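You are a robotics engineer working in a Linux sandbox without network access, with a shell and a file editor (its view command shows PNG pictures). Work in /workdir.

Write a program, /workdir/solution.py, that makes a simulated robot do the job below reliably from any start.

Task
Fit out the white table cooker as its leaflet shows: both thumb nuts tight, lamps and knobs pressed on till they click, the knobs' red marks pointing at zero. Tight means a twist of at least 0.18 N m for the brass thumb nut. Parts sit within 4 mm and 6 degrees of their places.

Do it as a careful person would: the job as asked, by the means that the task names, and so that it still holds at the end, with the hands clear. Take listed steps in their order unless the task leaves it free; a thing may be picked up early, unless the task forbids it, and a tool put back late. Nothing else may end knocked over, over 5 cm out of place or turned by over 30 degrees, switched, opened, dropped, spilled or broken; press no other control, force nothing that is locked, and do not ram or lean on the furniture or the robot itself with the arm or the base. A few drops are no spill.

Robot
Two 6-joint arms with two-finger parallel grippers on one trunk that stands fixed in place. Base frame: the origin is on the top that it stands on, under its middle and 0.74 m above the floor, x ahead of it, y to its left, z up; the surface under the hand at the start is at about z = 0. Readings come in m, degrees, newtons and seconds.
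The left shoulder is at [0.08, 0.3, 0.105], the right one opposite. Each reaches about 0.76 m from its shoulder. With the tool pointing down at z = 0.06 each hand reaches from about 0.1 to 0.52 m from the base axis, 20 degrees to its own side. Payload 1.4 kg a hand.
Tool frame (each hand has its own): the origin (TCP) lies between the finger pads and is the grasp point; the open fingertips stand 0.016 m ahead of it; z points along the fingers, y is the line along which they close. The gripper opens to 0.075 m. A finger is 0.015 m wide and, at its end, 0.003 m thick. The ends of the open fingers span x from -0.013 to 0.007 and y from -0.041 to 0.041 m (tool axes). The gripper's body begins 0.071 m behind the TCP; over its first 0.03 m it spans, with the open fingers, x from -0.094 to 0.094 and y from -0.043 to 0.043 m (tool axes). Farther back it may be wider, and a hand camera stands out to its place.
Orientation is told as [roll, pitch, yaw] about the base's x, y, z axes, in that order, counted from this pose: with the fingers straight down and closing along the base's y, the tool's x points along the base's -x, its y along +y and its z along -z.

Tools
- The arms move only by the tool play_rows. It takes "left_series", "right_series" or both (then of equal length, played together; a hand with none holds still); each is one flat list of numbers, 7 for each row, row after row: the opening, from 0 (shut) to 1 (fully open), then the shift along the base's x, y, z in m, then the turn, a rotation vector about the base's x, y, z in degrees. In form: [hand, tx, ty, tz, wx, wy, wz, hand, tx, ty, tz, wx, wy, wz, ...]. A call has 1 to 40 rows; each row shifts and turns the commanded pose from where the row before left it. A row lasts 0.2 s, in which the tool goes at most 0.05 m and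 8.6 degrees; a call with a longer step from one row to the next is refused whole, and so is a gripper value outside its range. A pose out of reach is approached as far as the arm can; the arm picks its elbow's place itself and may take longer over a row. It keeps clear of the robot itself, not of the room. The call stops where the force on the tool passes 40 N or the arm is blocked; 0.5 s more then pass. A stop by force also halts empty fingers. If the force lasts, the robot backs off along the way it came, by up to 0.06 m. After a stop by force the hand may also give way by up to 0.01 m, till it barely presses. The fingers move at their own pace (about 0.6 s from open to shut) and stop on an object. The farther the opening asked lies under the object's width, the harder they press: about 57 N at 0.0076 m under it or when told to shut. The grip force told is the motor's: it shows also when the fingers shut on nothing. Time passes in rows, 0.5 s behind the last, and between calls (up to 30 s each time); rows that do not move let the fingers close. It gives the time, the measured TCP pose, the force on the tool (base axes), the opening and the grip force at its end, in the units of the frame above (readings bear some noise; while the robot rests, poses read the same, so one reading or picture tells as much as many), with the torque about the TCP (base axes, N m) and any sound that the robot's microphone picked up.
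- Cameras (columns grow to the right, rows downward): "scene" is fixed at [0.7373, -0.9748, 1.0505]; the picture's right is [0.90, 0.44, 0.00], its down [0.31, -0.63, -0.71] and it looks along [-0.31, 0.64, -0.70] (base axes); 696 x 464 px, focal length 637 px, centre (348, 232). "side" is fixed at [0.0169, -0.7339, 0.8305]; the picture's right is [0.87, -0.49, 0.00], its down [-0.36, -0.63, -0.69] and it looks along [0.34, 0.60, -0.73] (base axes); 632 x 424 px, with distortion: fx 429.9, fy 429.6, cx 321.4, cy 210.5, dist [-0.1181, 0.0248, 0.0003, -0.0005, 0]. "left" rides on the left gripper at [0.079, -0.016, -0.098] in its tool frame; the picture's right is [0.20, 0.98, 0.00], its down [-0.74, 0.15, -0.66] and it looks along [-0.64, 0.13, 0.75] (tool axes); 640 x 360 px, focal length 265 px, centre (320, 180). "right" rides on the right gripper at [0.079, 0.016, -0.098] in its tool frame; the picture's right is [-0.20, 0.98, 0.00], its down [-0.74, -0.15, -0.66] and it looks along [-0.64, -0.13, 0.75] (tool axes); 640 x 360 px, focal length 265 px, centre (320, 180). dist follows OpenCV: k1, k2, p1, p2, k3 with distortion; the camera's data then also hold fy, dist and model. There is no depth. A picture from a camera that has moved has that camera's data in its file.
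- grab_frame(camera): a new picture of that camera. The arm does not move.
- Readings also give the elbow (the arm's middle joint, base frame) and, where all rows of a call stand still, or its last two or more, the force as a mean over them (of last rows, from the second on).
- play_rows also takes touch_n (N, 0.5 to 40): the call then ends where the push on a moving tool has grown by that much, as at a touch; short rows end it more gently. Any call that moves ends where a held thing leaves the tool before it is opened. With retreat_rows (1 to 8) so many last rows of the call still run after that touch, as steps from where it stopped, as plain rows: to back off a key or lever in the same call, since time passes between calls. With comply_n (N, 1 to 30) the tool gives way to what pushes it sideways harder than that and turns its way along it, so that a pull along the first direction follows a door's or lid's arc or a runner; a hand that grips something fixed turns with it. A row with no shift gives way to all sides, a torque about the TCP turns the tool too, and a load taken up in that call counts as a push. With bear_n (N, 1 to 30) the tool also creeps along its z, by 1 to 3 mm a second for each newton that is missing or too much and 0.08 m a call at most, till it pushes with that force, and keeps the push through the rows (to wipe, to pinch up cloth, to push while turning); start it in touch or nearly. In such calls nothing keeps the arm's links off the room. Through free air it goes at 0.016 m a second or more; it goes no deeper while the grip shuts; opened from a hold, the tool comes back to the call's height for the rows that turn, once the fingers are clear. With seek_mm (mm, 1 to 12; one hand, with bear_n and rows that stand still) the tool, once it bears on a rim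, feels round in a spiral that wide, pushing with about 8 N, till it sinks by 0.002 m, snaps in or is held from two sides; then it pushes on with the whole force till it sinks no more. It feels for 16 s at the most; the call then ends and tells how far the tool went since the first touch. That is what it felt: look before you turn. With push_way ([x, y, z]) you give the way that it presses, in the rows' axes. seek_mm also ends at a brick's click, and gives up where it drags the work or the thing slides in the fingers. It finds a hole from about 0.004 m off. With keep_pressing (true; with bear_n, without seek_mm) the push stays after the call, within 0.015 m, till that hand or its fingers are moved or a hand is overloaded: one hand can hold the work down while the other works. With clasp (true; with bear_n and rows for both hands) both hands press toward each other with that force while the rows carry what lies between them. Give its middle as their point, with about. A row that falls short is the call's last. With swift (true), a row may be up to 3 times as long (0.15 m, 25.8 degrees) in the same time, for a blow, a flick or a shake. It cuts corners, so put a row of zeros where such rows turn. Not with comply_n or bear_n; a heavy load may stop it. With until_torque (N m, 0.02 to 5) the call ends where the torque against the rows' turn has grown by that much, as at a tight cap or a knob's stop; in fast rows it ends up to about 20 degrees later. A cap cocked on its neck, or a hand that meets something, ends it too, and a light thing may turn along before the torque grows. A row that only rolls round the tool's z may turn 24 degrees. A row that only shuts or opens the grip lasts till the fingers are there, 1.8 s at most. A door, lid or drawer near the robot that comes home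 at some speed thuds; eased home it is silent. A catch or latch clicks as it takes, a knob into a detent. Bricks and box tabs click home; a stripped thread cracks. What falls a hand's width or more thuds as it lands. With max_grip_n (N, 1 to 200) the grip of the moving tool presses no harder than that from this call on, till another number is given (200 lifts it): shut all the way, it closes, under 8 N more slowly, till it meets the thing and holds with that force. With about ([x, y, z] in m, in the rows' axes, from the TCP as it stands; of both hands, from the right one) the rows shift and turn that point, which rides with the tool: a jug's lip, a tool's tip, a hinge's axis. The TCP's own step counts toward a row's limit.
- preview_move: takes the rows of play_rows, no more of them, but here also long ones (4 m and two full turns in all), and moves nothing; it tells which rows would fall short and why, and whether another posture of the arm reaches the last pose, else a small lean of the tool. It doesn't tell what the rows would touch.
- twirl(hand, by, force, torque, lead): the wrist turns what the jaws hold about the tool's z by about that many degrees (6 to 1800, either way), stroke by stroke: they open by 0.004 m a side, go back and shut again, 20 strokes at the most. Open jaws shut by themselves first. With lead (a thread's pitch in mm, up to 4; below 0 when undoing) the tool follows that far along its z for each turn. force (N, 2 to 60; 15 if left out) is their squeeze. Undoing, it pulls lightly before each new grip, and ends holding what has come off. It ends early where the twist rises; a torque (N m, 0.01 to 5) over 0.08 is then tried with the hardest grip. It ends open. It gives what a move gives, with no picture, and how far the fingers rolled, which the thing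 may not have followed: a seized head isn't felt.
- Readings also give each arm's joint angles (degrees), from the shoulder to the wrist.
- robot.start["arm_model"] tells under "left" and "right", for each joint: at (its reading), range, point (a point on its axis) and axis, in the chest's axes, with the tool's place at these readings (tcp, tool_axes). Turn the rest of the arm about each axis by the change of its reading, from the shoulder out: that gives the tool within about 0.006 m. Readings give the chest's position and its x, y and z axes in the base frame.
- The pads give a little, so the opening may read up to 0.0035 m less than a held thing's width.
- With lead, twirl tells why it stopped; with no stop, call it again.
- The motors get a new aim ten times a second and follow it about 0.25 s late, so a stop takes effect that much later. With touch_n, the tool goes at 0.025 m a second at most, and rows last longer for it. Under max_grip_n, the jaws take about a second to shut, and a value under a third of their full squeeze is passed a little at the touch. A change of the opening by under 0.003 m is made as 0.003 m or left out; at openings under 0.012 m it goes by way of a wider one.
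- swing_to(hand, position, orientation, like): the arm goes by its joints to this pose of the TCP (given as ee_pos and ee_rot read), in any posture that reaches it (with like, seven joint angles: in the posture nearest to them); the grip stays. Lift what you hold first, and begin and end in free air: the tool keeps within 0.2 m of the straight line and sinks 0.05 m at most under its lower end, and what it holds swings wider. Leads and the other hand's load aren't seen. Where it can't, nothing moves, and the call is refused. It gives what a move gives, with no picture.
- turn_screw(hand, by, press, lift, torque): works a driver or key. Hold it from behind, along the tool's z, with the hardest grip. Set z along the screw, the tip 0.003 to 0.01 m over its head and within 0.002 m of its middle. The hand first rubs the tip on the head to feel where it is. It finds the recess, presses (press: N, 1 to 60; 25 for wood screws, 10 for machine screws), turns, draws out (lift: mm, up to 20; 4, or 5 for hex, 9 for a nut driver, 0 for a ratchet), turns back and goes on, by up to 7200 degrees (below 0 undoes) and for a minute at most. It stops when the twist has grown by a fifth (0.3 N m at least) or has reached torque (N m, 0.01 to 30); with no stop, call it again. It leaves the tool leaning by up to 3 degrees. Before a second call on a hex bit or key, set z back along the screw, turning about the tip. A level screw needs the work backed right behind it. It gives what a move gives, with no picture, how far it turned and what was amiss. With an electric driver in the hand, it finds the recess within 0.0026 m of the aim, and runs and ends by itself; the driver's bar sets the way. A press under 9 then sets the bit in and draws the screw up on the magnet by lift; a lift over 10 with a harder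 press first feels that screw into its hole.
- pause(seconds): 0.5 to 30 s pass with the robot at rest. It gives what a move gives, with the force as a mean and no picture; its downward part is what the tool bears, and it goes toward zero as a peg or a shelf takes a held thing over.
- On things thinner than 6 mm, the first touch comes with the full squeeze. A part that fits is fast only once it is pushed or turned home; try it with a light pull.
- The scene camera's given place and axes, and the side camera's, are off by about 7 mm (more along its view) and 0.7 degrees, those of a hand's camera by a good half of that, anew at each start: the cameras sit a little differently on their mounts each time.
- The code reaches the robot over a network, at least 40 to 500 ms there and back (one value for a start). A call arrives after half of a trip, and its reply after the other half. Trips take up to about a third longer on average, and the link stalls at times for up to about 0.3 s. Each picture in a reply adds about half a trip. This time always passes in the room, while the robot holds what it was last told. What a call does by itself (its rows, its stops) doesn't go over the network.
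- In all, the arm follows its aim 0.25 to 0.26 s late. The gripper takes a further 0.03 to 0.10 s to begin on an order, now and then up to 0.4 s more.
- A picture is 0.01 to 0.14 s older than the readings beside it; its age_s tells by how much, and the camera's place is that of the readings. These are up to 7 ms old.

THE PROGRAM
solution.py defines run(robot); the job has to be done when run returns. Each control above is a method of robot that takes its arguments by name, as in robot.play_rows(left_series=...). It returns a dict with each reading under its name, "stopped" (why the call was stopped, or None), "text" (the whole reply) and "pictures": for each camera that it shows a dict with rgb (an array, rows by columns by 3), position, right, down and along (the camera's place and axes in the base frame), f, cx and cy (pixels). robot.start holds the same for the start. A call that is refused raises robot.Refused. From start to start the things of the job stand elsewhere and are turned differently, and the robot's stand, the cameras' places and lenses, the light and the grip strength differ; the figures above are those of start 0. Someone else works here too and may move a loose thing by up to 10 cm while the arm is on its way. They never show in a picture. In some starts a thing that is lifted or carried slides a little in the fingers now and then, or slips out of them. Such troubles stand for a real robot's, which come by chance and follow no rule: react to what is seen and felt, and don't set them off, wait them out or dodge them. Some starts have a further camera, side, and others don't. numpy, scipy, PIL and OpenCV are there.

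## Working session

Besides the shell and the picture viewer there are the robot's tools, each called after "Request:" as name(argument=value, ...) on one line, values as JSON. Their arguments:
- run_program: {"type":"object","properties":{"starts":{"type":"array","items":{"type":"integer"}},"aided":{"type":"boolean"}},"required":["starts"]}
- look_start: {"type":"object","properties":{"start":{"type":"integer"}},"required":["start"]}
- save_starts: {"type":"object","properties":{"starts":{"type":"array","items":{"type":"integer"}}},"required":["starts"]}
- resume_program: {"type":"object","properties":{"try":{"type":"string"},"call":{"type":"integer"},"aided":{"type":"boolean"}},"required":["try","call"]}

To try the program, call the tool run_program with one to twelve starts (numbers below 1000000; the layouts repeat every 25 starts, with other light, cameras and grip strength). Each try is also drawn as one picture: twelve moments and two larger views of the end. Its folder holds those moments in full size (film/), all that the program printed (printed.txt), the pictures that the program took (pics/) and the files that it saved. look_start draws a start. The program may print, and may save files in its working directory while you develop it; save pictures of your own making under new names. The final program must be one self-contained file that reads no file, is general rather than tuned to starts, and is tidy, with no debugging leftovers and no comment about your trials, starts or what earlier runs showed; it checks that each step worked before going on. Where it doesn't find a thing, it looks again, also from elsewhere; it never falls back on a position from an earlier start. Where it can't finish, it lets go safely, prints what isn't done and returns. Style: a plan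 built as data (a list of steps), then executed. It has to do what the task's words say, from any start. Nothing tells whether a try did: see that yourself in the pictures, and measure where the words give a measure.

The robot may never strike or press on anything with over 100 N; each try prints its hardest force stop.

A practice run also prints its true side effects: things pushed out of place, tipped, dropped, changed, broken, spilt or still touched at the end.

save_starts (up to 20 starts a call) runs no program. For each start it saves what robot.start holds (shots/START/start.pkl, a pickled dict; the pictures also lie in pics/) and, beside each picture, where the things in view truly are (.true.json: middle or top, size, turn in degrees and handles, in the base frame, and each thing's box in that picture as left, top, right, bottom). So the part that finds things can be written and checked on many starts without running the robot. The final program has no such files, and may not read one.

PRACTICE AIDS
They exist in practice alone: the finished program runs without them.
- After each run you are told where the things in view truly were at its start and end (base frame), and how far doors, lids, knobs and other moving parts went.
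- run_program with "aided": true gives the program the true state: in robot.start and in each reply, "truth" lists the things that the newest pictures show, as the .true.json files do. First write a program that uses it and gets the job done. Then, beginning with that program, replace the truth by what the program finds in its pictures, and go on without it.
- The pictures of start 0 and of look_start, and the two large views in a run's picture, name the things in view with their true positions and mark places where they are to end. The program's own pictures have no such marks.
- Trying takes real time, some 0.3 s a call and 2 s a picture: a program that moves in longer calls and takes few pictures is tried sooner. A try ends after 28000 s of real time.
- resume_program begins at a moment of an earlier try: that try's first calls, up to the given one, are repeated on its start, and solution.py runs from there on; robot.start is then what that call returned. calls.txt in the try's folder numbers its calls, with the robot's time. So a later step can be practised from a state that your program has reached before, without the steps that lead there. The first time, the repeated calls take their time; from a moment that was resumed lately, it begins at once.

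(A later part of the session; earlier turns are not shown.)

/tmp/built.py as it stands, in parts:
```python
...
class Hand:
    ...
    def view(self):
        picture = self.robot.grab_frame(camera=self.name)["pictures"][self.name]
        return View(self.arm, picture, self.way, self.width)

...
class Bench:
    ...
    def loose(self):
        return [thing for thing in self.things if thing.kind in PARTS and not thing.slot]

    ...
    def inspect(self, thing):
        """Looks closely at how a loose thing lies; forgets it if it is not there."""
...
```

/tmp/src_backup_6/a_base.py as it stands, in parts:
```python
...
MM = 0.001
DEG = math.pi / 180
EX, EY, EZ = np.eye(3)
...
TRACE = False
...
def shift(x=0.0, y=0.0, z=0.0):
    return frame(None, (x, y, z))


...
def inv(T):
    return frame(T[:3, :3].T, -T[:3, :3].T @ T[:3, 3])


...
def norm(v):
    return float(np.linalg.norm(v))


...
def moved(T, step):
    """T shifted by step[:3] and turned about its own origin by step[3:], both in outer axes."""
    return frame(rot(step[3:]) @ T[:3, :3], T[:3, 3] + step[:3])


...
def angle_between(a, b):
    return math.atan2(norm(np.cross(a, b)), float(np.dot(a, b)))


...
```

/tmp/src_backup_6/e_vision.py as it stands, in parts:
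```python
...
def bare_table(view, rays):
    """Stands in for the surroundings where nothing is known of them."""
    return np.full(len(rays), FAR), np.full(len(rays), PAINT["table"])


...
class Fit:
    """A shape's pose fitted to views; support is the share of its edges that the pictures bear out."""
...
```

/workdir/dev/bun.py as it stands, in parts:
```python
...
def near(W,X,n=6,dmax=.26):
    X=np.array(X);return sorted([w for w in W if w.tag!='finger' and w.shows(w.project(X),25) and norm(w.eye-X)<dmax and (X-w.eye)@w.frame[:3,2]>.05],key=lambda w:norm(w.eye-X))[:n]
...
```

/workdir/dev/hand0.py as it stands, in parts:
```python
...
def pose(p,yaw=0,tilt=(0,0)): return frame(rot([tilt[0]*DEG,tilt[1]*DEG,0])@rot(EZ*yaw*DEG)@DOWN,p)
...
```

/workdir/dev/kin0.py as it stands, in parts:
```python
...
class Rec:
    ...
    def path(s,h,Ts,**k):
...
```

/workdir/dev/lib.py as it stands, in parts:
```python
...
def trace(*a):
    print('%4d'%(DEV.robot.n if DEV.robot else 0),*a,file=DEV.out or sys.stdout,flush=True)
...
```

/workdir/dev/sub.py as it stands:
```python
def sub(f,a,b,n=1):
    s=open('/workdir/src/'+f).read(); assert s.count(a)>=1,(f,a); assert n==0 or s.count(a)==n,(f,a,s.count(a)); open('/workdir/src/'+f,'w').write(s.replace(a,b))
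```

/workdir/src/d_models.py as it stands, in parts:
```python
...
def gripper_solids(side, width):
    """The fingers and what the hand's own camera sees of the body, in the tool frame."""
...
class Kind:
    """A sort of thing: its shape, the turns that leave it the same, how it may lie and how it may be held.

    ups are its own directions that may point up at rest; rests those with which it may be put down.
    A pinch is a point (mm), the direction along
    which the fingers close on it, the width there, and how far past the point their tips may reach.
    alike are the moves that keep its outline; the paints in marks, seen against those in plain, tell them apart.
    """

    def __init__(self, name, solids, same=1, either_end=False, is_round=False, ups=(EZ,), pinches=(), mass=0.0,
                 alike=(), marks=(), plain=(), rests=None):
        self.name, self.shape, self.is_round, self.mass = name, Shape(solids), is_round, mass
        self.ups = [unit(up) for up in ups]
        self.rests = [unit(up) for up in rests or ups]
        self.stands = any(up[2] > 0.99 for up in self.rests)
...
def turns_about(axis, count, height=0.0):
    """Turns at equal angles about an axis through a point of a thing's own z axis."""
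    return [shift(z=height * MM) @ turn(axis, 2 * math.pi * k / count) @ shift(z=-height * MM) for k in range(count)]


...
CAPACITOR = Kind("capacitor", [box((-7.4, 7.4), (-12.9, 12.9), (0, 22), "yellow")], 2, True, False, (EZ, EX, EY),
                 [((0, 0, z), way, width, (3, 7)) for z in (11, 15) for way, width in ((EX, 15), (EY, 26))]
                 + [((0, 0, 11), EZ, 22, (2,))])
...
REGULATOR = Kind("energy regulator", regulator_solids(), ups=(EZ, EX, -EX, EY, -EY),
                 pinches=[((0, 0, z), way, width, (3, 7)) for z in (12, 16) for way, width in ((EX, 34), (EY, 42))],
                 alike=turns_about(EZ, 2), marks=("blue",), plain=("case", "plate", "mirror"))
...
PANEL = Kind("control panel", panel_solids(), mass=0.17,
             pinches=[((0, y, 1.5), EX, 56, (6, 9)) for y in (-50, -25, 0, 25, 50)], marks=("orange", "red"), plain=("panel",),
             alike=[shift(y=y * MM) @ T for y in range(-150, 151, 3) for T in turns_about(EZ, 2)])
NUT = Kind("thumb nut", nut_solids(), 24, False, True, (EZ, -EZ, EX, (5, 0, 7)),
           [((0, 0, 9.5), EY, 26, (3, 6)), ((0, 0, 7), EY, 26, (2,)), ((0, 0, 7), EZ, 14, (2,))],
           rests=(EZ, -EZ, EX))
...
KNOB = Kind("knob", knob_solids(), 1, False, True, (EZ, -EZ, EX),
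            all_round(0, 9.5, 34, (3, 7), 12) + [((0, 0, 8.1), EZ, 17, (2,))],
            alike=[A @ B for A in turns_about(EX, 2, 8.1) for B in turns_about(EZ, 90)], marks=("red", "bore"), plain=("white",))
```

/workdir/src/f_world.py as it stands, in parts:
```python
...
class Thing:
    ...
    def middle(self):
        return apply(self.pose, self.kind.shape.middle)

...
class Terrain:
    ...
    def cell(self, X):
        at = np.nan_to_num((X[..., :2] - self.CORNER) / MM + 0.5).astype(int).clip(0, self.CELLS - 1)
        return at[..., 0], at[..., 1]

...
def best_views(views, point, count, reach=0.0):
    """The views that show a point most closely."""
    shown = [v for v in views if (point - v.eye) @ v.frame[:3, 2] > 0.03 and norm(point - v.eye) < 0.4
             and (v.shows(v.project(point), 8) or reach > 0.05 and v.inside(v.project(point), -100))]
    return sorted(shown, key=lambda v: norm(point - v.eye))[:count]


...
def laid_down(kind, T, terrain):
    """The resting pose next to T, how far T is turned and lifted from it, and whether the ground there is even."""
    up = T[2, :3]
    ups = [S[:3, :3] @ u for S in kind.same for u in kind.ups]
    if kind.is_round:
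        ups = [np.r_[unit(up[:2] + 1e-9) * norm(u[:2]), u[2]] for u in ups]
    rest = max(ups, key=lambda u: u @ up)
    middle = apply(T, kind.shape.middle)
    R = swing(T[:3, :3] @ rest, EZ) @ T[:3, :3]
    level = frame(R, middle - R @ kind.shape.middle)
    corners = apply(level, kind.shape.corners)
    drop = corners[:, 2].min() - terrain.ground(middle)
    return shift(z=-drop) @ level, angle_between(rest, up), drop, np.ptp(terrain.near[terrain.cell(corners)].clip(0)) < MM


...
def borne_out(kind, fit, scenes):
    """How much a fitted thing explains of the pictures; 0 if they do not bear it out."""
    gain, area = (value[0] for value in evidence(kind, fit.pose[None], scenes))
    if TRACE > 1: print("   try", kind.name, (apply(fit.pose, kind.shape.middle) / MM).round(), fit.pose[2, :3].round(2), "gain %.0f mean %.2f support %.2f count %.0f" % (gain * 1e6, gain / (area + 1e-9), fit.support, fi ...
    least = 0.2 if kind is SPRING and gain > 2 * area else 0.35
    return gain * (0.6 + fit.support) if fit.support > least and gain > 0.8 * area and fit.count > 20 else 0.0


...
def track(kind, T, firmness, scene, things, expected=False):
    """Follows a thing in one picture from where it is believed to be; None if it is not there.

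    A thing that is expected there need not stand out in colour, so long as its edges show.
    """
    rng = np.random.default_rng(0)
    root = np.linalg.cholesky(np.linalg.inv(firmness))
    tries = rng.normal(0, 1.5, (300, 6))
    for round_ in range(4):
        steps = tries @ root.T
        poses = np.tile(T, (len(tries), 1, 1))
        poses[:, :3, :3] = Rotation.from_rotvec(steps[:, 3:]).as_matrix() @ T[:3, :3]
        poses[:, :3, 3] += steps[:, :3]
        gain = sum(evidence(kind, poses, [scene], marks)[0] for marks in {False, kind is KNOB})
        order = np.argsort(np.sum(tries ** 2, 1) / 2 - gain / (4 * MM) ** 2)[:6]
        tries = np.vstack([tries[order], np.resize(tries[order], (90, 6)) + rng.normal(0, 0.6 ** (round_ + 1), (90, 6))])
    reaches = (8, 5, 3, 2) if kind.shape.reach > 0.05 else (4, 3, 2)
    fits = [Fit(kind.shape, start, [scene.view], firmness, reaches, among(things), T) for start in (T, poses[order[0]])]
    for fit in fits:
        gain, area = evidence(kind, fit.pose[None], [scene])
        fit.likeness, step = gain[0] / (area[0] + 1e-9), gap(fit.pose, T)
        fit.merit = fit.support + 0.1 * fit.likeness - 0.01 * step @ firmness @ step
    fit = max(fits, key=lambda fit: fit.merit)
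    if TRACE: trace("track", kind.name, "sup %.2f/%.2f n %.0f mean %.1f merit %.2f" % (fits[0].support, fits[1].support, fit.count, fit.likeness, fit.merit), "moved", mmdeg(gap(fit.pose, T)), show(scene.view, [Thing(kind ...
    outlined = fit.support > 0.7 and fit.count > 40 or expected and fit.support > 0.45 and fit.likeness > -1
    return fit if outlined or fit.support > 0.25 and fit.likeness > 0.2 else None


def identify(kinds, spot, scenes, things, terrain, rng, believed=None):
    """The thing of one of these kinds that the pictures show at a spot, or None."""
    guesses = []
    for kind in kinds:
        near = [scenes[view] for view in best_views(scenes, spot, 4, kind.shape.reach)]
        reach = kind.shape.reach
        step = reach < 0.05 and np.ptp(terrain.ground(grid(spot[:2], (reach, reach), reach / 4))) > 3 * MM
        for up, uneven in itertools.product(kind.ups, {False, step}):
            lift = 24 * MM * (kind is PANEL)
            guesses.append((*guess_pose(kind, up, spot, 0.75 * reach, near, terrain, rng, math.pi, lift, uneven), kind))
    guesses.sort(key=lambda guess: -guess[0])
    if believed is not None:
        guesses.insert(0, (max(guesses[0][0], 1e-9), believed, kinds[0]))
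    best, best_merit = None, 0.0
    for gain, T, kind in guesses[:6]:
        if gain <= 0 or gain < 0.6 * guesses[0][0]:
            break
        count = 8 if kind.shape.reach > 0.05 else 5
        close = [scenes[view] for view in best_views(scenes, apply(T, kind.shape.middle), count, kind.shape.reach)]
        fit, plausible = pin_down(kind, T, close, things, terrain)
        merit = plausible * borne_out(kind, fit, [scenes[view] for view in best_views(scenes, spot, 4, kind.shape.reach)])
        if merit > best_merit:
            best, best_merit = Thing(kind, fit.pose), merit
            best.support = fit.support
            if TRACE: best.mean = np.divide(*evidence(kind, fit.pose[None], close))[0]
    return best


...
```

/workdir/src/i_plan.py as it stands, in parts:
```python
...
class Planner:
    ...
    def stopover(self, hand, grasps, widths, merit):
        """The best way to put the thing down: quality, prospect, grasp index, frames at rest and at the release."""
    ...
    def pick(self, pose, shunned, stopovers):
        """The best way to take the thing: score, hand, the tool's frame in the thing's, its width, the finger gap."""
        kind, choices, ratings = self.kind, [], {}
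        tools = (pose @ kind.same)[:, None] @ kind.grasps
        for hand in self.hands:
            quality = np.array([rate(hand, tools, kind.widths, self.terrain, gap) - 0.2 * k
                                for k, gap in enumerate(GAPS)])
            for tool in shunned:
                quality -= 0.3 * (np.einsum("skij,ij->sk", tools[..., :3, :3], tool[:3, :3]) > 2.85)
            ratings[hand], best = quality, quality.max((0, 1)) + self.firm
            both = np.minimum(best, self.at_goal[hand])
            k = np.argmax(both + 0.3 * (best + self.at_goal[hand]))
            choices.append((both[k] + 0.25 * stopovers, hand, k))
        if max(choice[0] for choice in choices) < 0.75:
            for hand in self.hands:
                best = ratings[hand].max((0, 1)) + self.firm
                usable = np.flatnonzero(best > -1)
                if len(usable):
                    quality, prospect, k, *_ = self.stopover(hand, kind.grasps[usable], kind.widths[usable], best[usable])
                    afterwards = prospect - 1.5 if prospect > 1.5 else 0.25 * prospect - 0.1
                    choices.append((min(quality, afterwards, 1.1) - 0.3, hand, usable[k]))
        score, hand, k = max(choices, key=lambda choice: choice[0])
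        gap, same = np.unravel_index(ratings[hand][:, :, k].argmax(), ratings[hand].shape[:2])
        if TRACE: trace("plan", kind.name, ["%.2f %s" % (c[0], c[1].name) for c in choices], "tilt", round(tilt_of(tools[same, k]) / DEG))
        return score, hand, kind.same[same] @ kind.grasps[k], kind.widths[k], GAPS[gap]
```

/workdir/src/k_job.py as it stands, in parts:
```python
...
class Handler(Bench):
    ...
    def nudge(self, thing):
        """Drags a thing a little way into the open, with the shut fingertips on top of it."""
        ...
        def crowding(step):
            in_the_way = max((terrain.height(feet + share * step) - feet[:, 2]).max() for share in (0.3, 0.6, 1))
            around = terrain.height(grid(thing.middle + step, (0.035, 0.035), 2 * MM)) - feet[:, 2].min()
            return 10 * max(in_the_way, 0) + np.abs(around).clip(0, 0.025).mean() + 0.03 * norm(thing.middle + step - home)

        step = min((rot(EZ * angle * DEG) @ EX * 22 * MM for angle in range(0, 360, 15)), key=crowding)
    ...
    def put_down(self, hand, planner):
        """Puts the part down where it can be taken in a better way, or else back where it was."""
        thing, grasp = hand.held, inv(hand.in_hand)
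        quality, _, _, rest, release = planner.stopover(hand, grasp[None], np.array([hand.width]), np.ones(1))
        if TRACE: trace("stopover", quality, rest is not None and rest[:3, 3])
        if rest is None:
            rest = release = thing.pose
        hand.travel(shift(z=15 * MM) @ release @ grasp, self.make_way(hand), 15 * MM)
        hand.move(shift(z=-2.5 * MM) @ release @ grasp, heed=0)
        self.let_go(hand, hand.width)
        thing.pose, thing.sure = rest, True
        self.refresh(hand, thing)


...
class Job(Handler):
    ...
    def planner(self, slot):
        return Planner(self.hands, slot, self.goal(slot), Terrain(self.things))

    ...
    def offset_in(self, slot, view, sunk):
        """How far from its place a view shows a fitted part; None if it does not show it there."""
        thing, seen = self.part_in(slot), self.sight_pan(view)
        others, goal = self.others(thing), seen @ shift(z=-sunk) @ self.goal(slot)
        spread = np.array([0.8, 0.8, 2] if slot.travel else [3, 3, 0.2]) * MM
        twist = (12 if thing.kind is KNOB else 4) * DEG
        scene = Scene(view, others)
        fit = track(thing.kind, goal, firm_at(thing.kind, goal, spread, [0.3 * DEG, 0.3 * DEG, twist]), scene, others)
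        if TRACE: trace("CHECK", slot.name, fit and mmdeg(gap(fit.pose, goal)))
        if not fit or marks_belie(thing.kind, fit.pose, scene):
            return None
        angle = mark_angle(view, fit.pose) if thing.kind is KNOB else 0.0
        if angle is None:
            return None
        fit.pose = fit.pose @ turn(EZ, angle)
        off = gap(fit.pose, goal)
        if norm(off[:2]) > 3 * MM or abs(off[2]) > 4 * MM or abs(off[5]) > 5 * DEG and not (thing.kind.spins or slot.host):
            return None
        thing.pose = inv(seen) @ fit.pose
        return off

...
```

```bash
cd /workdir; cat src/e_vision.py src/h_survey.py; grep -n "gripper_solids\|wrap(" src/*.py dev/*.py | cut -c1-150
```

```text
# ------------------------------------------------------------------------------------------------
# Pictures, and fitting shapes to their edges
# ------------------------------------------------------------------------------------------------

def contrast_table():
    """For each pair of paints: the colour direction that tells them apart, the step along it, its certainty."""
    spread = [np.outer(c, c) * shade ** 2 + np.eye(3) * ((tint * c.mean()) ** 2 + 16)
              for c, shade, tint in zip(COLOUR, SHADE, 0.075 + 0.3 * WARMTH)]
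    count = len(COLOUR)
    direction, step, sure = np.zeros((count, count, 3)), np.zeros((count, count)), np.zeros((count, count))
    for a, b in itertools.product(range(count), repeat=2):
        change = COLOUR[b] - COLOUR[a]
        best = np.linalg.solve(spread[a] + spread[b], change)
        sure[a, b] = math.sqrt(best @ change)
        direction[a, b] = unit(best if sure[a, b] > 1 else np.ones(3))
        step[a, b] = direction[a, b] @ change if sure[a, b] > 1 else 45
    return direction, step, sure


def tones(rgb):
    """Log brightness, warmth and greenness of colours."""
    r, g, b = np.moveaxis(np.log(rgb + np.float32(12)), -1, 0)
    return np.stack([(r + g + b) / 3, r - b, g - (r + b) / 2], -1)


TONE_LOW, TONE_STEP, TONE_COUNT = np.array([2.5, -1.4, -0.7]), np.array([0.1, 0.025, 0.0125]), np.array([32, 144, 112])


def likelihood_table():
    """Log likelihood of each tone under each paint, with long tails and a floor."""
    grid = TONE_LOW + (np.indices(TONE_COUNT).reshape(3, -1).T + 0.5) * TONE_STEP
    table = []
    for usual, spread, warming in zip(tones(COLOUR), np.c_[SHADE, WARMTH, GREENNESS], WARMING):
        off = grid - usual
        off[:, 2] -= off[:, 1] * usual[2] * usual[1] / (usual[1] ** 2 + 0.1)
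        off[:, 1] -= warming * off[:, 0]
        density = (1 + np.sum((off / spread) ** 2, 1) / 8) ** -5.5 / spread.prod()
        table.append(np.log(density + 0.6).astype(np.float32))
    table[PAINT["room"]] = np.max([table[PAINT[name]] for name in ("room", "table", "board", "edge")], 0)
    return np.array(table)


DIRECTION, STEP, SURE = contrast_table()
LIKELY = likelihood_table()
CREASED = [PAINT[name] for name in ("white", "yellow", "ceramic", "brass")]
MIRRORS = [PAINT[name] for name in ("steel", "shine", "wall", "mirror")]


def camera_frame(picture):
    axes = Rotation.from_matrix(np.c_[picture["right"], picture["down"], picture["along"]])
    return frame(axes.as_matrix(), picture["position"])


class View:
    """A hand camera's picture with the posture in which it was taken."""

    def __init__(self, arm, picture, way, width):
        self.arm, self.way, self.width = arm, way.copy(), width
        self.q = arm.solve(camera_frame(picture) @ inv(arm.mount_drawn))
        self.image = cv2.GaussianBlur(np.ascontiguousarray(picture["rgb"], np.uint8), (0, 0), 0.6)
        self.size = np.array(self.image.shape[1::-1])
        self.focal, self.centre = picture["f"], np.array([picture["cx"], picture["cy"]]) - 0.5
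        self.refresh()

    def refresh(self):
        """Takes over the arm's present calibration and masks the gripper."""
        self.tool = self.arm.tool(self.q, self.way)
        self.frame = self.tool @ self.arm.mount
        self.eye = self.frame[:3, 3]
        mask = np.zeros(self.image.shape[:2], np.uint8)
        for solid in gripper_solids(self.arm.side, self.width):
            corners = self.project(apply(self.tool, np.vstack([solid.low, solid.high])))
            cv2.fillConvexPoly(mask, cv2.convexHull(np.round(corners).clip(-3000, 3000).astype(np.int32)), 1)
        self.gripper = mask > 0
        self.blocked = cv2.dilate(mask, np.ones((7, 7), np.uint8)) > 0

    def project(self, X):
        local = (X - self.eye) @ self.frame[:3, :3]
        return local[..., :2] / np.maximum(local[..., 2:], 0.005) * self.focal + self.centre

    def rays(self, uv):
        return unit(np.concatenate([(uv - self.centre) / self.focal, uv[..., :1] * 0 + 1], -1) @ self.frame[:3, :3].T)

    def inside(self, uv, border=3):
        return np.all((uv >= border) & (uv < self.size - 1 - border), -1)

    def shows(self, uv, border=3):
        """Which places lie in the picture and clear of the gripper."""
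        at = np.round(uv).clip(0, self.size - 1).astype(int)
        return self.inside(uv, border) & ~self.blocked[at[..., 1], at[..., 0]]

    def colours(self, uv):
        flat = uv.reshape(-1, 2).astype(np.float32)
        padded = np.resize(flat, (len(flat) // 1024 + 1, 1024, 2))
        found = cv2.remap(self.image, padded, None, cv2.INTER_LINEAR, borderMode=cv2.BORDER_REPLICATE)
        return found.reshape(-1, 3)[:len(flat)].reshape(uv.shape[:-1] + (3,)) * self.arm.white


def bare_table(view, rays):
    """Stands in for the surroundings where nothing is known of them."""
    return np.full(len(rays), FAR), np.full(len(rays), PAINT["table"])


class Edges:
    """The edge samples of a shape in one view, each matched with the picture's nearest fitting edge."""

    def __init__(self, view, shape, T, around=bare_table, masked=True):
        self.view = view
        uv = view.project(apply(T, shape.points))
        k, cross, inner, outer = shape.outline(apply(inv(T), view.eye), view.shows(uv) if masked else view.inside(uv))
        X = apply(T, shape.points[k])
        cross = cross @ T[:3, :3].T
        distance = np.linalg.norm(X - view.eye, axis=1)
        depth, paint = around(view, unit(X - view.eye + cross * 0.7 * MM))
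        outer = np.where(outer < 0, paint, outer)
        weight = np.where(inner == outer, 0.4 * np.isin(inner, CREASED), np.where(SURE[inner, outer] > 1, 1.0, 0.2))
        weight[np.isin(inner, MIRRORS)] *= 0.3
        use = (depth > distance - 2.5 * MM) & (weight > 0)
        self.index, self.inner, self.outer, self.trust = k[use], inner[use], outer[use], weight[use]
        self.points, self.tangents, self.cross = shape.points[self.index], shape.tangents[self.index], cross[use]

    def match(self, T, reach):
        """Searches up to reach pixels across each sample."""
        view, X = self.view, apply(T, self.points)
        uv = view.project(X)
        along = unit(view.project(X + self.tangents @ T[:3, :3].T * 1e-4) - uv)
        normal = along[:, ::-1] * [-1, 1]
        normal *= np.sign(np.sum(normal * (view.project(X + self.cross * 1e-4) - uv), 1))[:, None]
        offsets = np.arange(-reach - 1, reach + 1.01, 0.5)
        line = uv[:, None] + offsets[:, None] * normal[:, None]
        profile = view.colours(line + np.array([-1.0, 0, 1])[:, None, None, None] * along[:, None]).mean(0)
        profile = np.einsum("nsc,nc->ns", profile, DIRECTION[self.inner, self.outer])
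        slope = profile[:, 2:] - profile[:, :-2]
        slope = np.where(SURE[self.inner, self.outer][:, None] > 1, slope, np.abs(slope))
        enough = np.clip(0.13 * STEP[self.inner, self.outer], 4, 20)[:, None]
        before, here, after = slope[:, :-2], slope[:, 1:-1], slope[:, 2:]
        offsets = offsets[2:-2]
        merit = np.where((here >= before) & (here > after), np.minimum(here, enough + 0.3 * here), 0)
        j = (merit * np.exp(-0.5 * (offsets / reach) ** 2)).argmax(1)
        i = np.arange(len(j))
        a, b, c = before[i, j], here[i, j], after[i, j]
        offset = offsets[j] + (0.25 * (a - c) / np.minimum(a - 2 * b + c, -1e-6)).clip(-0.5, 0.5)
        self.normal, self.target = normal, uv + offset[:, None] * normal
        self.weight = self.trust * np.clip(merit[i, j] / enough[:, 0], 0, 1) ** 2

    def misfit(self, T):
        """Pixels between samples and their matches, and their change with a step of the pose."""
        view, X = self.view, apply(T, self.points)
        uv = view.project(X)
        depth = (X - view.eye) @ view.frame[:3, 2]
        pull = np.c_[self.normal * view.focal, -np.sum(self.normal * (uv - view.centre), 1)]
        pull = pull @ view.frame[:3, :3].T / depth[:, None]
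        return np.sum((uv - self.target) * self.normal, 1), np.c_[pull, np.cross(X - T[:3, 3], pull)]


class Fit:
    """A shape's pose fitted to views; support is the share of its edges that the pictures bear out."""

    def __init__(self, shape, T, views, firmness, reaches, around=bare_table, prior=None, masked=True):
        prior = T if prior is None else prior
        drawn_at = None
        for reach in reaches:
            if drawn_at is None or np.any(np.abs(gap(T, drawn_at)) > np.repeat([1.5 * MM, 3 * DEG], 3)):
                self.edges = [Edges(view, shape, T, around, masked) for view in views]
                self.edges, drawn_at = [e for e in self.edges if len(e.points) > 3], T
            for e in self.edges:
                e.match(T, reach)
            for _ in range(3):
                H, g = np.zeros((6, 6)), np.zeros(6)
                for e in self.edges:
                    misfit, slopes = e.misfit(T)
                    weight = e.weight / (1 + (misfit / max(reach / 3, 0.8)) ** 2) ** 2 / max(1, reach / 3) ** 2
                    H += slopes.T @ (slopes * weight[:, None])
                    g += slopes.T @ (weight * misfit)
                T = moved(T, -np.linalg.solve(H + firmness, g + firmness @ gap(T, prior)))
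        self.pose, self.information = T, H
        self.count = sum(e.trust.sum() for e in self.edges)
        borne = sum(np.sum(e.weight * np.exp(-0.5 * e.misfit(T)[0] ** 2)) for e in self.edges)
        self.support = borne / (self.count + 1e-9)


def sighting(view, shape, T, doubt, reaches, guess=np.zeros(6), **options):
    """Where the camera truly was, told by a shape at the known pose T: frame, information and the fit."""
    lever = np.eye(6)
    lever[:3, 3:] = np.cross(np.eye(3), T[:3, 3] - view.eye).T
    back = np.linalg.inv(lever)
    fit = Fit(shape, moved(T, -lever @ guess), [view], back.T @ np.linalg.inv(doubt) @ back, reaches, prior=T, **options)
    return T @ inv(fit.pose) @ view.frame, lever.T @ fit.information @ lever / 0.8 ** 2, fit


# ------------------------------------------------------------------------------------------------
# Getting to know the arms and the bench
# ------------------------------------------------------------------------------------------------

class Calibration:
    """Learns an arm's errors from its camera's views of the pan and of its own fingers."""

    def __init__(self, arm):
        self.arm, self.sightings, self.mounts = arm, {}, {}

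    def balance_on_fingers(self, view):
        core = cv2.erode(view.gripper.astype(np.uint8), disc(10)) > 0
        white = 1 / np.maximum(view.image[core].mean(0), 1)
        self.arm.white = (white / white.mean()).astype(np.float32)

    def balance_on_pan(self, pan):
        floor = apply(pan, grid((0, 0), (0.12, 0.18), 0.01, 8 * MM).reshape(-1, 3))
        seen = np.vstack([view.colours(uv[view.shows(uv)]) for view in self.sightings for uv in [view.project(floor)]])
        self.arm.white = (self.arm.white * COLOUR[PAINT["floor"]] / np.median(seen, 0)).astype(np.float32)

    def find_pan(self, view, centre):
        """The pan's frame as this view shows it before any calibration, or None."""
        self.balance_on_fingers(view)
        scene, rng = Scene(view, []), np.random.default_rng(0)
        firmness = stiffness(15 * MM, 4 * DEG)
        best = None
        for attempt in range(30):
            if attempt % 10 == 0:
                guess = guess_pose(PAN, EZ, centre, 0.12, [scene], None, rng, 0.35, 5 * MM, True)[1]
            start = moved(guess, rng.normal(0, 1, 6) * np.repeat([5 * MM, 1.5 * DEG], 3) * (attempt % 10 > 0))
            fit = Fit(PAN.shape, start, [view], firmness, (16, 12, 8, 5, 3, 2, 2))
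            if fit.count > 150 and (best is None or fit.support > best.support):
                best = fit
            if best and best.support > 0.72:
                break
        if TRACE: trace("find_pan", attempt, best and (round(best.support, 2), round(best.count), best.pose[:3, 3]))
        return best.pose if best and best.support > 0.6 else None

    def add(self, view, pan, seen_at=None):
        """Takes in a view if it shows enough of the pan; seen_at is where the pan was found in it."""
        view.refresh()
        slopes = self.arm.camera_slopes(view.q, view.way)[1]
        doubt = slopes @ self.arm.doubt @ slopes.T + np.linalg.inv(stiffness(0.5 * MM, 0.15 * DEG))
        blur = view.focal * (math.sqrt(np.trace(doubt[:3, :3])) / 0.15 + math.sqrt(np.trace(doubt[3:, 3:])))
        guess = np.zeros(6)
        if seen_at is not None:
            guess, blur = gap(pan @ inv(seen_at) @ view.frame, view.frame), 4
        rng = np.random.default_rng(0)
        for attempt in range(20 if blur > 8 else 3):
            reaches = [r for r in (20, 16, 12, 8, 5, 3, 2, 2) if r < max(1.5 * blur, 5.5) + 5 * attempt]
            seen, information, fit = sighting(view, PAN.shape, pan, doubt, reaches, guess)
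            if fit.count < 60:
                break
            if fit.support > 0.65:
                self.sightings[view] = view.q, view.way, seen, information
                self.arm.calibrate(self.sightings.values(), self.mounts.values())
                break
            guess = rng.multivariate_normal(np.zeros(6), 0.4 * doubt)
        if TRACE and fit.count > 60 and fit.support < 0.65: print("  sighting", attempt, round(blur), round(fit.count), round(fit.support, 2))

    def add_fingers(self, view):
        """Ties the camera to the fingers, where they stand out against what lies behind them."""
        view.refresh()
        solids = gripper_solids(self.arm.side, view.width)
        fingers = Shape(solids[1:4] + solids[7:10])
        axes = np.kron(np.eye(2), view.tool[:3, :3])
        doubt = axes @ self.arm.doubt[Arm.MOUNT, Arm.MOUNT] @ axes.T + np.linalg.inv(stiffness(0.3 * MM, 0.1 * DEG))
        seen, information, fit = sighting(view, fingers, view.tool, doubt, (6, 4, 3, 2), around=among([]), masked=False)
        if TRACE > 1: print("  fingers", round(view.width, 3), round(fit.count), round(fit.support, 2), (gap(inv(view.tool) @ seen, self.arm.mount) / ([MM] * 3 + [DEG] * 3)).round(2))
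        if fit.support > 0.3:
            self.mounts[view] = inv(view.tool) @ seen, axes.T @ information @ axes / 25

    def finish(self, views, pan):
        self.balance_on_pan(pan)
        for view in views:
            self.add(view, pan)
        for view in list(self.sightings)[:6]:
            self.add_fingers(view)
        self.arm.calibrate(self.sightings.values(), self.mounts.values())
        for view in views:
            view.refresh()


def find_front_edge(views, pan):
    """The bench, from how far beyond the pan its wood reaches."""
    spots = apply(pan, grid((0.35, 0), (0.2, 0.45), 4 * MM))
    woody = np.zeros(len(spots))
    for view in views:
        uv = view.project(spots)
        shown = view.shows(uv) & (np.abs((spots - pan[:3, 3]) @ pan[:3, 1]) > 0.21)
        woody += np.sum(shown * np.sign(tones(view.colours(uv))[..., 1] - 0.2), 1)
    guess = shift(spots[np.cumsum(woody).argmax(), spots.shape[1] // 2, 0], pan[1, 3])
    firmness = stiffness([20 * MM, 0.1 * MM, 0.1 * MM], [0.01 * DEG, 0.01 * DEG, 3 * DEG])
    return Fit(BENCH.shape, guess, views, firmness, (24, 16, 8, 4, 3), among([Thing(PAN, pan)])).pose


def find_board(kind, views, things, centre):
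    """A board's frame near a place, from where the wood gets lighter across its outline; or None."""
    long, wide, top = kind.shape.solids[0].high.max(0)
    span, step = 40, 2 * MM
    spots = grid(centre, np.array([long, wide]) + (span + 12) * step, step, top)
    slopes = []
    for view in views:
        uv = view.project(spots)
        tone = tones(view.colours(uv))
        woody = ndimage.minimum_filter(view.shows(uv) & (tone[..., 1] > 0.15), 3)
        slopes.append(np.stack(np.gradient(tone[..., 0]), -1).clip(-0.1, 0.1) * woody[..., None])
    slope = np.sum(slopes, 0) / (np.count_nonzero(slopes, 0) + 1)
    along = np.linspace(-1, 1, 50)
    outline = np.vstack([np.c_[np.roll([along * 0 + s, along], k, 0).T * [long, wide], np.tile(-s * np.eye(2)[k], (50, 1))]
                         for k in (0, 1) for s in (1, -1)])
    guesses = []
    for yaw in np.arange(-10, 10.1, 0.5) * DEG:
        R = about_axis(2, yaw)[:2, :2]
        cells = np.round(outline[:, :2] @ R.T / step + np.array(slope.shape[:2]) / 2 - span).astype(int).clip(0)
        score = sum(slope[i:i + 2 * span, j:j + 2 * span] @ inward for (i, j), inward in
                    zip(np.minimum(cells, np.array(slope.shape[:2]) - 2 * span), outline[:, 2:] @ R.T))
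        at = centre[:2] + (np.array(np.unravel_index(score.argmax(), score.shape)) - span) * step
        guesses.append((score.max(), shift(*at) @ turn(EZ, yaw)))
    guess = max(guesses, key=lambda g: g[0])[1]
    firmness = stiffness([3 * MM, 3 * MM, 0.1 * MM], [0.02 * DEG, 0.02 * DEG, DEG])
    fit = Fit(kind.shape, guess, views, firmness, (6, 4, 3, 2), among(things))
    if TRACE: trace("board", kind.name, round(fit.support, 2), guess[:3, 3], fit.pose[:3, 3], round(yaw_of(fit.pose) / DEG, 1))
    return fit.pose if fit.support > 0.3 else None
src/a_base.py:66:def wrap(angle, period=2 * math.pi):
src/d_models.py:12:def gripper_solids(side, width):
src/e_vision.py:73:        for solid in gripper_solids(self.arm.side, self.width):
src/h_survey.py:66:        solids = gripper_solids(self.arm.side, view.width)
dev/fing.py:11:def shp(w): return Shape(gripper_solids(w.arm.side,w.width))
dev/s2.py:18:            dy=wrap(yaw_of(M@f.pose)-(tr['yaw']-(180 if f.kind is ELEMENT else 90))*DEG,2*math.pi/(2 if f.kind in(CAPACITOR,TERMINAL) els
```

```bash
cd /workdir; export OMP_NUM_THREADS=1; python3 - <<'E'
import sys; sys.path.insert(0,'dev')
from sub import sub
sub('a_base.py','''def wrap(angle, period=2 * math.pi):
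    return (angle + period / 2) % period - period / 2


''','')
sub('d_models.py','def gripper_solids(side, width):','def gripper_solids(width):')
sub('e_vision.py','gripper_solids(self.arm.side, self.width)','gripper_solids(self.width)')
sub('h_survey.py','gripper_solids(self.arm.side, view.width)','gripper_solids(view.width)')
sub('e_vision.py','def bare_table(view, rays):','def bare_table(_view, rays):')
sub('k_job.py','''        quality, _, _, rest, release = planner.stopover(hand, grasp[None], np.array([hand.width]), np.ones(1))
        if TRACE: trace("stopover", quality, rest''','''        *_, rest, release = planner.stopover(hand, grasp[None], np.array([hand.width]), np.ones(1))
        if TRACE: trace("stopover", _[:2], rest''')
sub('d_models.py','''             pinches=[((0, y, 1.5), EX, 56, (6, 9)) for y in (-50, -25, 0, 25, 50)], marks=("orange", "red"), plain=("panel",),
             alike=[shift(y=y * MM) @ T for y in range(-150, 151, 3) for T in turns_about(EZ, 2)])''','''             pinches=[((0, y, 1.5), EX, 56, (6, 9)) for y in (-50, -25, 0, 25, 50)],
             alike=[shift(y=y * MM) @ T for y in range(-150, 151, 3) for T in turns_about(EZ, 2)],
             marks=("orange", "red"), plain=("panel",))''')
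sub('d_models.py','''turns_about(EZ, 90)], marks=("red", "bore"), plain=("white",))''','''turns_about(EZ, 90)],
            marks=("red", "bore"), plain=("white",))''')
sub('d_models.py','''    A pinch is a point (mm), the direction along
    which the fingers close on it, the width there, and how far past the point their tips may reach.
''','''    A pinch is a point (mm), the direction along which the fingers close on it, the width there, and how far past
    the point their tips may reach.
''')
sub('e_vision.py','''    fit = Fit(shape, moved(T, -lever @ guess), [view], back.T @ np.linalg.inv(doubt) @ back, reaches, prior=T, **options)
''','''    firmness = back.T @ np.linalg.inv(doubt) @ back
    fit = Fit(shape, moved(T, -lever @ guess), [view], firmness, reaches, prior=T, **options)
''')
sub('f_world.py','''    return shift(z=-drop) @ level, angle_between(rest, up), drop, np.ptp(terrain.near[terrain.cell(corners)].clip(0)) < MM
''','''    even = np.ptp(terrain.near[terrain.cell(corners)].clip(0)) < MM
    return shift(z=-drop) @ level, angle_between(rest, up), drop, even
''')
sub('f_world.py','''        tries = np.vstack([tries[order], np.resize(tries[order], (90, 6)) + rng.normal(0, 0.6 ** (round_ + 1), (90, 6))])
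''','''        noise = rng.normal(0, 0.6 ** (round_ + 1), (90, 6))
        tries = np.vstack([tries[order], np.resize(tries[order], (90, 6)) + noise])
''')
sub('f_world.py','''        merit = plausible * borne_out(kind, fit, [scenes[view] for view in best_views(scenes, spot, 4, kind.shape.reach)])
''','''        near = [scenes[view] for view in best_views(scenes, spot, 4, kind.shape.reach)]
        merit = plausible * borne_out(kind, fit, near)
''')
sub('f_world.py','''            best.support = fit.support
            if TRACE: best.mean =''','''            if TRACE: best.support = fit.support; best.mean =''')
sub('h_survey.py','''    outline = np.vstack([np.c_[np.roll([along * 0 + s, along], k, 0).T * [long, wide], np.tile(-s * np.eye(2)[k], (50, 1))]
                         for k in (0, 1) for s in (1, -1)])''','''    outline = np.vstack([np.c_[np.roll([along * 0 + s, along], k, 0).T * [long, wide],
                               np.tile(-s * np.eye(2)[k], (50, 1))] for k in (0, 1) for s in (1, -1)])''')
sub('i_plan.py','''                    quality, prospect, k, *_ = self.stopover(hand, kind.grasps[usable], kind.widths[usable], best[usable])
''','''                    quality, prospect, k, *_ = self.stopover(hand, kind.grasps[usable], kind.widths[usable],
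                                                             best[usable])
''')
sub('k_job.py','''            return 10 * max(in_the_way, 0) + np.abs(around).clip(0, 0.025).mean() + 0.03 * norm(thing.middle + step - home)
''','''            astray = norm(thing.middle + step - home)
            return 10 * max(in_the_way, 0) + np.abs(around).clip(0, 0.025).mean() + 0.03 * astray
''')
sub('k_job.py','''        if norm(off[:2]) > 3 * MM or abs(off[2]) > 4 * MM or abs(off[5]) > 5 * DEG and not (thing.kind.spins or slot.host):
''','''        askew = abs(off[5]) > 5 * DEG and not (thing.kind.spins or slot.host)
        if norm(off[:2]) > 3 * MM or abs(off[2]) > 4 * MM or askew:
''')
E
cat >> dev/lib.py <<'E'
def wrap(angle, period=2 * math.pi): return (angle + period / 2) % period - period / 2
E
python3 dev/build.py
cat > dev/x_nudge.py <<'E'
for kind in (NUT, KNOB, CAPACITOR, REGULATOR):
    try:
        th=[t for t in job.loose() if t.kind is kind][0]
        job.inspect(th);before=th.middle.copy()
        job.nudge(th);guess=th.middle.copy()
        job.inspect(th)
        print('NUDGE',kind.name,'up',th.pose[2,:3],'meant',((guess-before)/0.7/MM).round(1),'got',((th.middle-before)/MM).round(1))
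    except Trouble as t: print('NUDGE trouble',kind.name,t)
E
echo '{"cap":2700,"until":0,"extra":"dev/x_nudge.py"}' > dev/cfg.json
```

```text
unused local bare_table _view
unused function run
unused function review
unused function press
unused function run_down
unused function tighten
unused name _
/tmp/built.py 2469 lines
```

Request:
run_program(starts=[0,1])

```text
start 0: the program ran to its end; ended at 330 s after 135 calls; force stops 0; side effects: none; picture: runs/023_start0/film.png
truly, at the start (base frame, m): table cooker pan middle [0.335, -0.005, 0.027], turned 88.0 degrees; support spring middle [0.277, -0.455, 0.01], turned 159.0 degrees; support spring middle [0.41, -0.377, 0.018], turned 119.0 degrees; support spring middle [0.465, -0.37, 0.018], turned -118.0 degrees; cooker element middle [0.229, -0.345, 0.023], turned 180.0 degrees; energy regulator middle [0.463, 0.388, 0.032], turned 111.0 degrees; support spring middle [0.368, -0.355, 0.018], turned -138.0 degrees; support spring middle [0.349, -0.421, 0.018], turned 59.0 degrees; support spring middle [0.449, -0.426, 0.018], turned 131.0 degrees; cooker element middle [0.24, 0.39, 0.023], turned -92.0 degrees; energy regulator middle [0.449, 0.328, 0.032], turned 90.0 degrees; porcelain terminal block middle [0.436, 0.266, 0.018], turned 138.0 degrees; suppressor capacitor middle [0.303, 0.255, 0.019], turned -132.0 degrees; control panel middle [0.131, -0.01, 0.026], turned 90.0 degrees; brass thumb nut middle [0.359, 0.244, 0.015], turned -90.0 degrees; control knob middle [0.381, 0.354, 0.017], turned 90.0 degrees
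truly, at the end (base frame, m): table cooker pan middle [0.335, -0.005, 0.027], turned 88.0 degrees; support spring middle [0.277, -0.455, 0.01], turned 159.0 degrees; support spring middle [0.41, -0.377, 0.018], turned 119.0 degrees; support spring middle [0.465, -0.37, 0.018], turned -118.0 degrees; cooker element middle [0.229, -0.345, 0.023], turned 180.0 degrees; energy regulator middle [0.447, 0.386, 0.032], turned 111.0 degrees; support spring middle [0.368, -0.355, 0.018], turned -138.0 degrees; support spring middle [0.349, -0.421, 0.018], turned 59.0 degrees; support spring middle [0.449, -0.426, 0.018], turned 131.0 degrees; cooker element middle [0.24, 0.39, 0.023], turned -92.0 degrees; energy regulator middle [0.449, 0.328, 0.032], turned 90.0 degrees; porcelain terminal block middle [0.436, 0.266, 0.018], turned 138.0 degrees; suppressor capacitor middle [0.305, 0.275, 0.019], turned -130.0 degrees; control panel middle [0.131, -0.01, 0.026], turned 90.0 degrees; brass thumb nut middle [0.359, 0.244, 0.015], turned -90.0 degrees; control knob middle [0.381, 0.354, 0.017], turned 90.0 degrees
NUDGE thumb nut up [ 0.575 -0.084  0.814] meant [-21.3   5.7   0. ] got [-5.7  3.3  2.3]
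NUDGE knob up [-0.  0.  1.] meant [-19.1 -11.    0. ] got [-12.2  -8.7  -0. ]
NUDGE capacitor up [ 0. -0.  1.] meant [ 0. 22.  0.] got [ 2.8 19.5 -0. ]
NUDGE energy regulator up [0.    0.001 1.   ] meant [-22.   0.   0.] got [-15.7  -0.9  -0.2]
open []
calls 135 sim 329 real 397 cpu 66

start 1: the program ran to its end; ended at 316 s after 135 calls; force stops 0; side effects: none; picture: runs/023_start1/film.png
truly, at the start (base frame, m): table cooker pan middle [0.346, 0.056, 0.027], turned 90.0 degrees; support spring middle [0.398, -0.417, 0.007], turned 174.0 degrees; support spring middle [0.355, -0.347, 0.018], turned -158.0 degrees; support spring middle [0.431, -0.298, 0.018], turned 26.0 degrees; cooker element middle [0.229, -0.295, 0.023], turned 180.0 degrees; energy regulator middle [0.462, 0.465, 0.032], turned -52.0 degrees; support spring middle [0.493, -0.343, 0.007], turned 88.0 degrees; support spring middle [0.357, -0.202, 0.018], turned -101.0 degrees; support spring middle [0.358, -0.29, 0.018], turned 177.0 degrees; cooker element middle [0.229, 0.38, 0.023], turned 180.0 degrees; energy regulator middle [0.454, 0.401, 0.032], turned -170.0 degrees; porcelain terminal block middle [0.456, 0.304, 0.018], turned 90.0 degrees; suppressor capacitor middle [0.275, 0.513, 0.008], turned -2.0 degrees; control panel middle [0.14, 0.016, 0.026], turned 86.0 degrees; brass thumb nut middle [0.406, 0.304, 0.015], turned 150.0 degrees; control knob middle [0.381, 0.404, 0.017], turned 90.0 degrees
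truly, at the end (base frame, m): table cooker pan middle [0.346, 0.056, 0.027], turned 90.0 degrees; support spring middle [0.398, -0.417, 0.007], turned 174.0 degrees; support spring middle [0.355, -0.347, 0.018], turned -158.0 degrees; support spring middle [0.431, -0.298, 0.018], turned 26.0 degrees; cooker element middle [0.229, -0.295, 0.023], turned 180.0 degrees; energy regulator middle [0.462, 0.465, 0.032], turned -52.0 degrees; support spring middle [0.493, -0.343, 0.007], turned 88.0 degrees; support spring middle [0.357, -0.202, 0.018], turned -101.0 degrees; support spring middle [0.358, -0.29, 0.018], turned 177.0 degrees; cooker element middle [0.229, 0.38, 0.023], turned 180.0 degrees; energy regulator middle [0.44, 0.393, 0.032], turned -171.0 degrees; porcelain terminal block middle [0.456, 0.304, 0.018], turned 90.0 degrees; suppressor capacitor middle [0.285, 0.522, 0.008], turned -2.0 degrees; control panel middle [0.14, 0.016, 0.026], turned 86.0 degrees; brass thumb nut middle [0.406, 0.304, 0.015], turned 149.0 degrees; control knob middle [0.371, 0.393, 0.017], turned 89.0 degrees
NUDGE thumb nut up [0.565 0.139 0.814] meant [ -5.7 -21.3   0. ] got [-5.1 -9.5  2.4]
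NUDGE knob up [-0.  0.  1.] meant [-15.6 -15.6   0. ] got [ -9.6 -10.5   0.2]
NUDGE capacitor up [ 1. -0.  0.] meant [19.1 11.   0. ] got [10.7  8.7  0.1]
NUDGE energy regulator up [ 0.002 -0.     1.   ] meant [-19.1 -11.    0. ] got [-13.9  -7.7   0.3]
open []
calls 135 sim 316 real 384 cpu 60
```

```bash
cd /workdir; echo '{"cap":3200}' > dev/cfg.json
```

```text
(no output)
```

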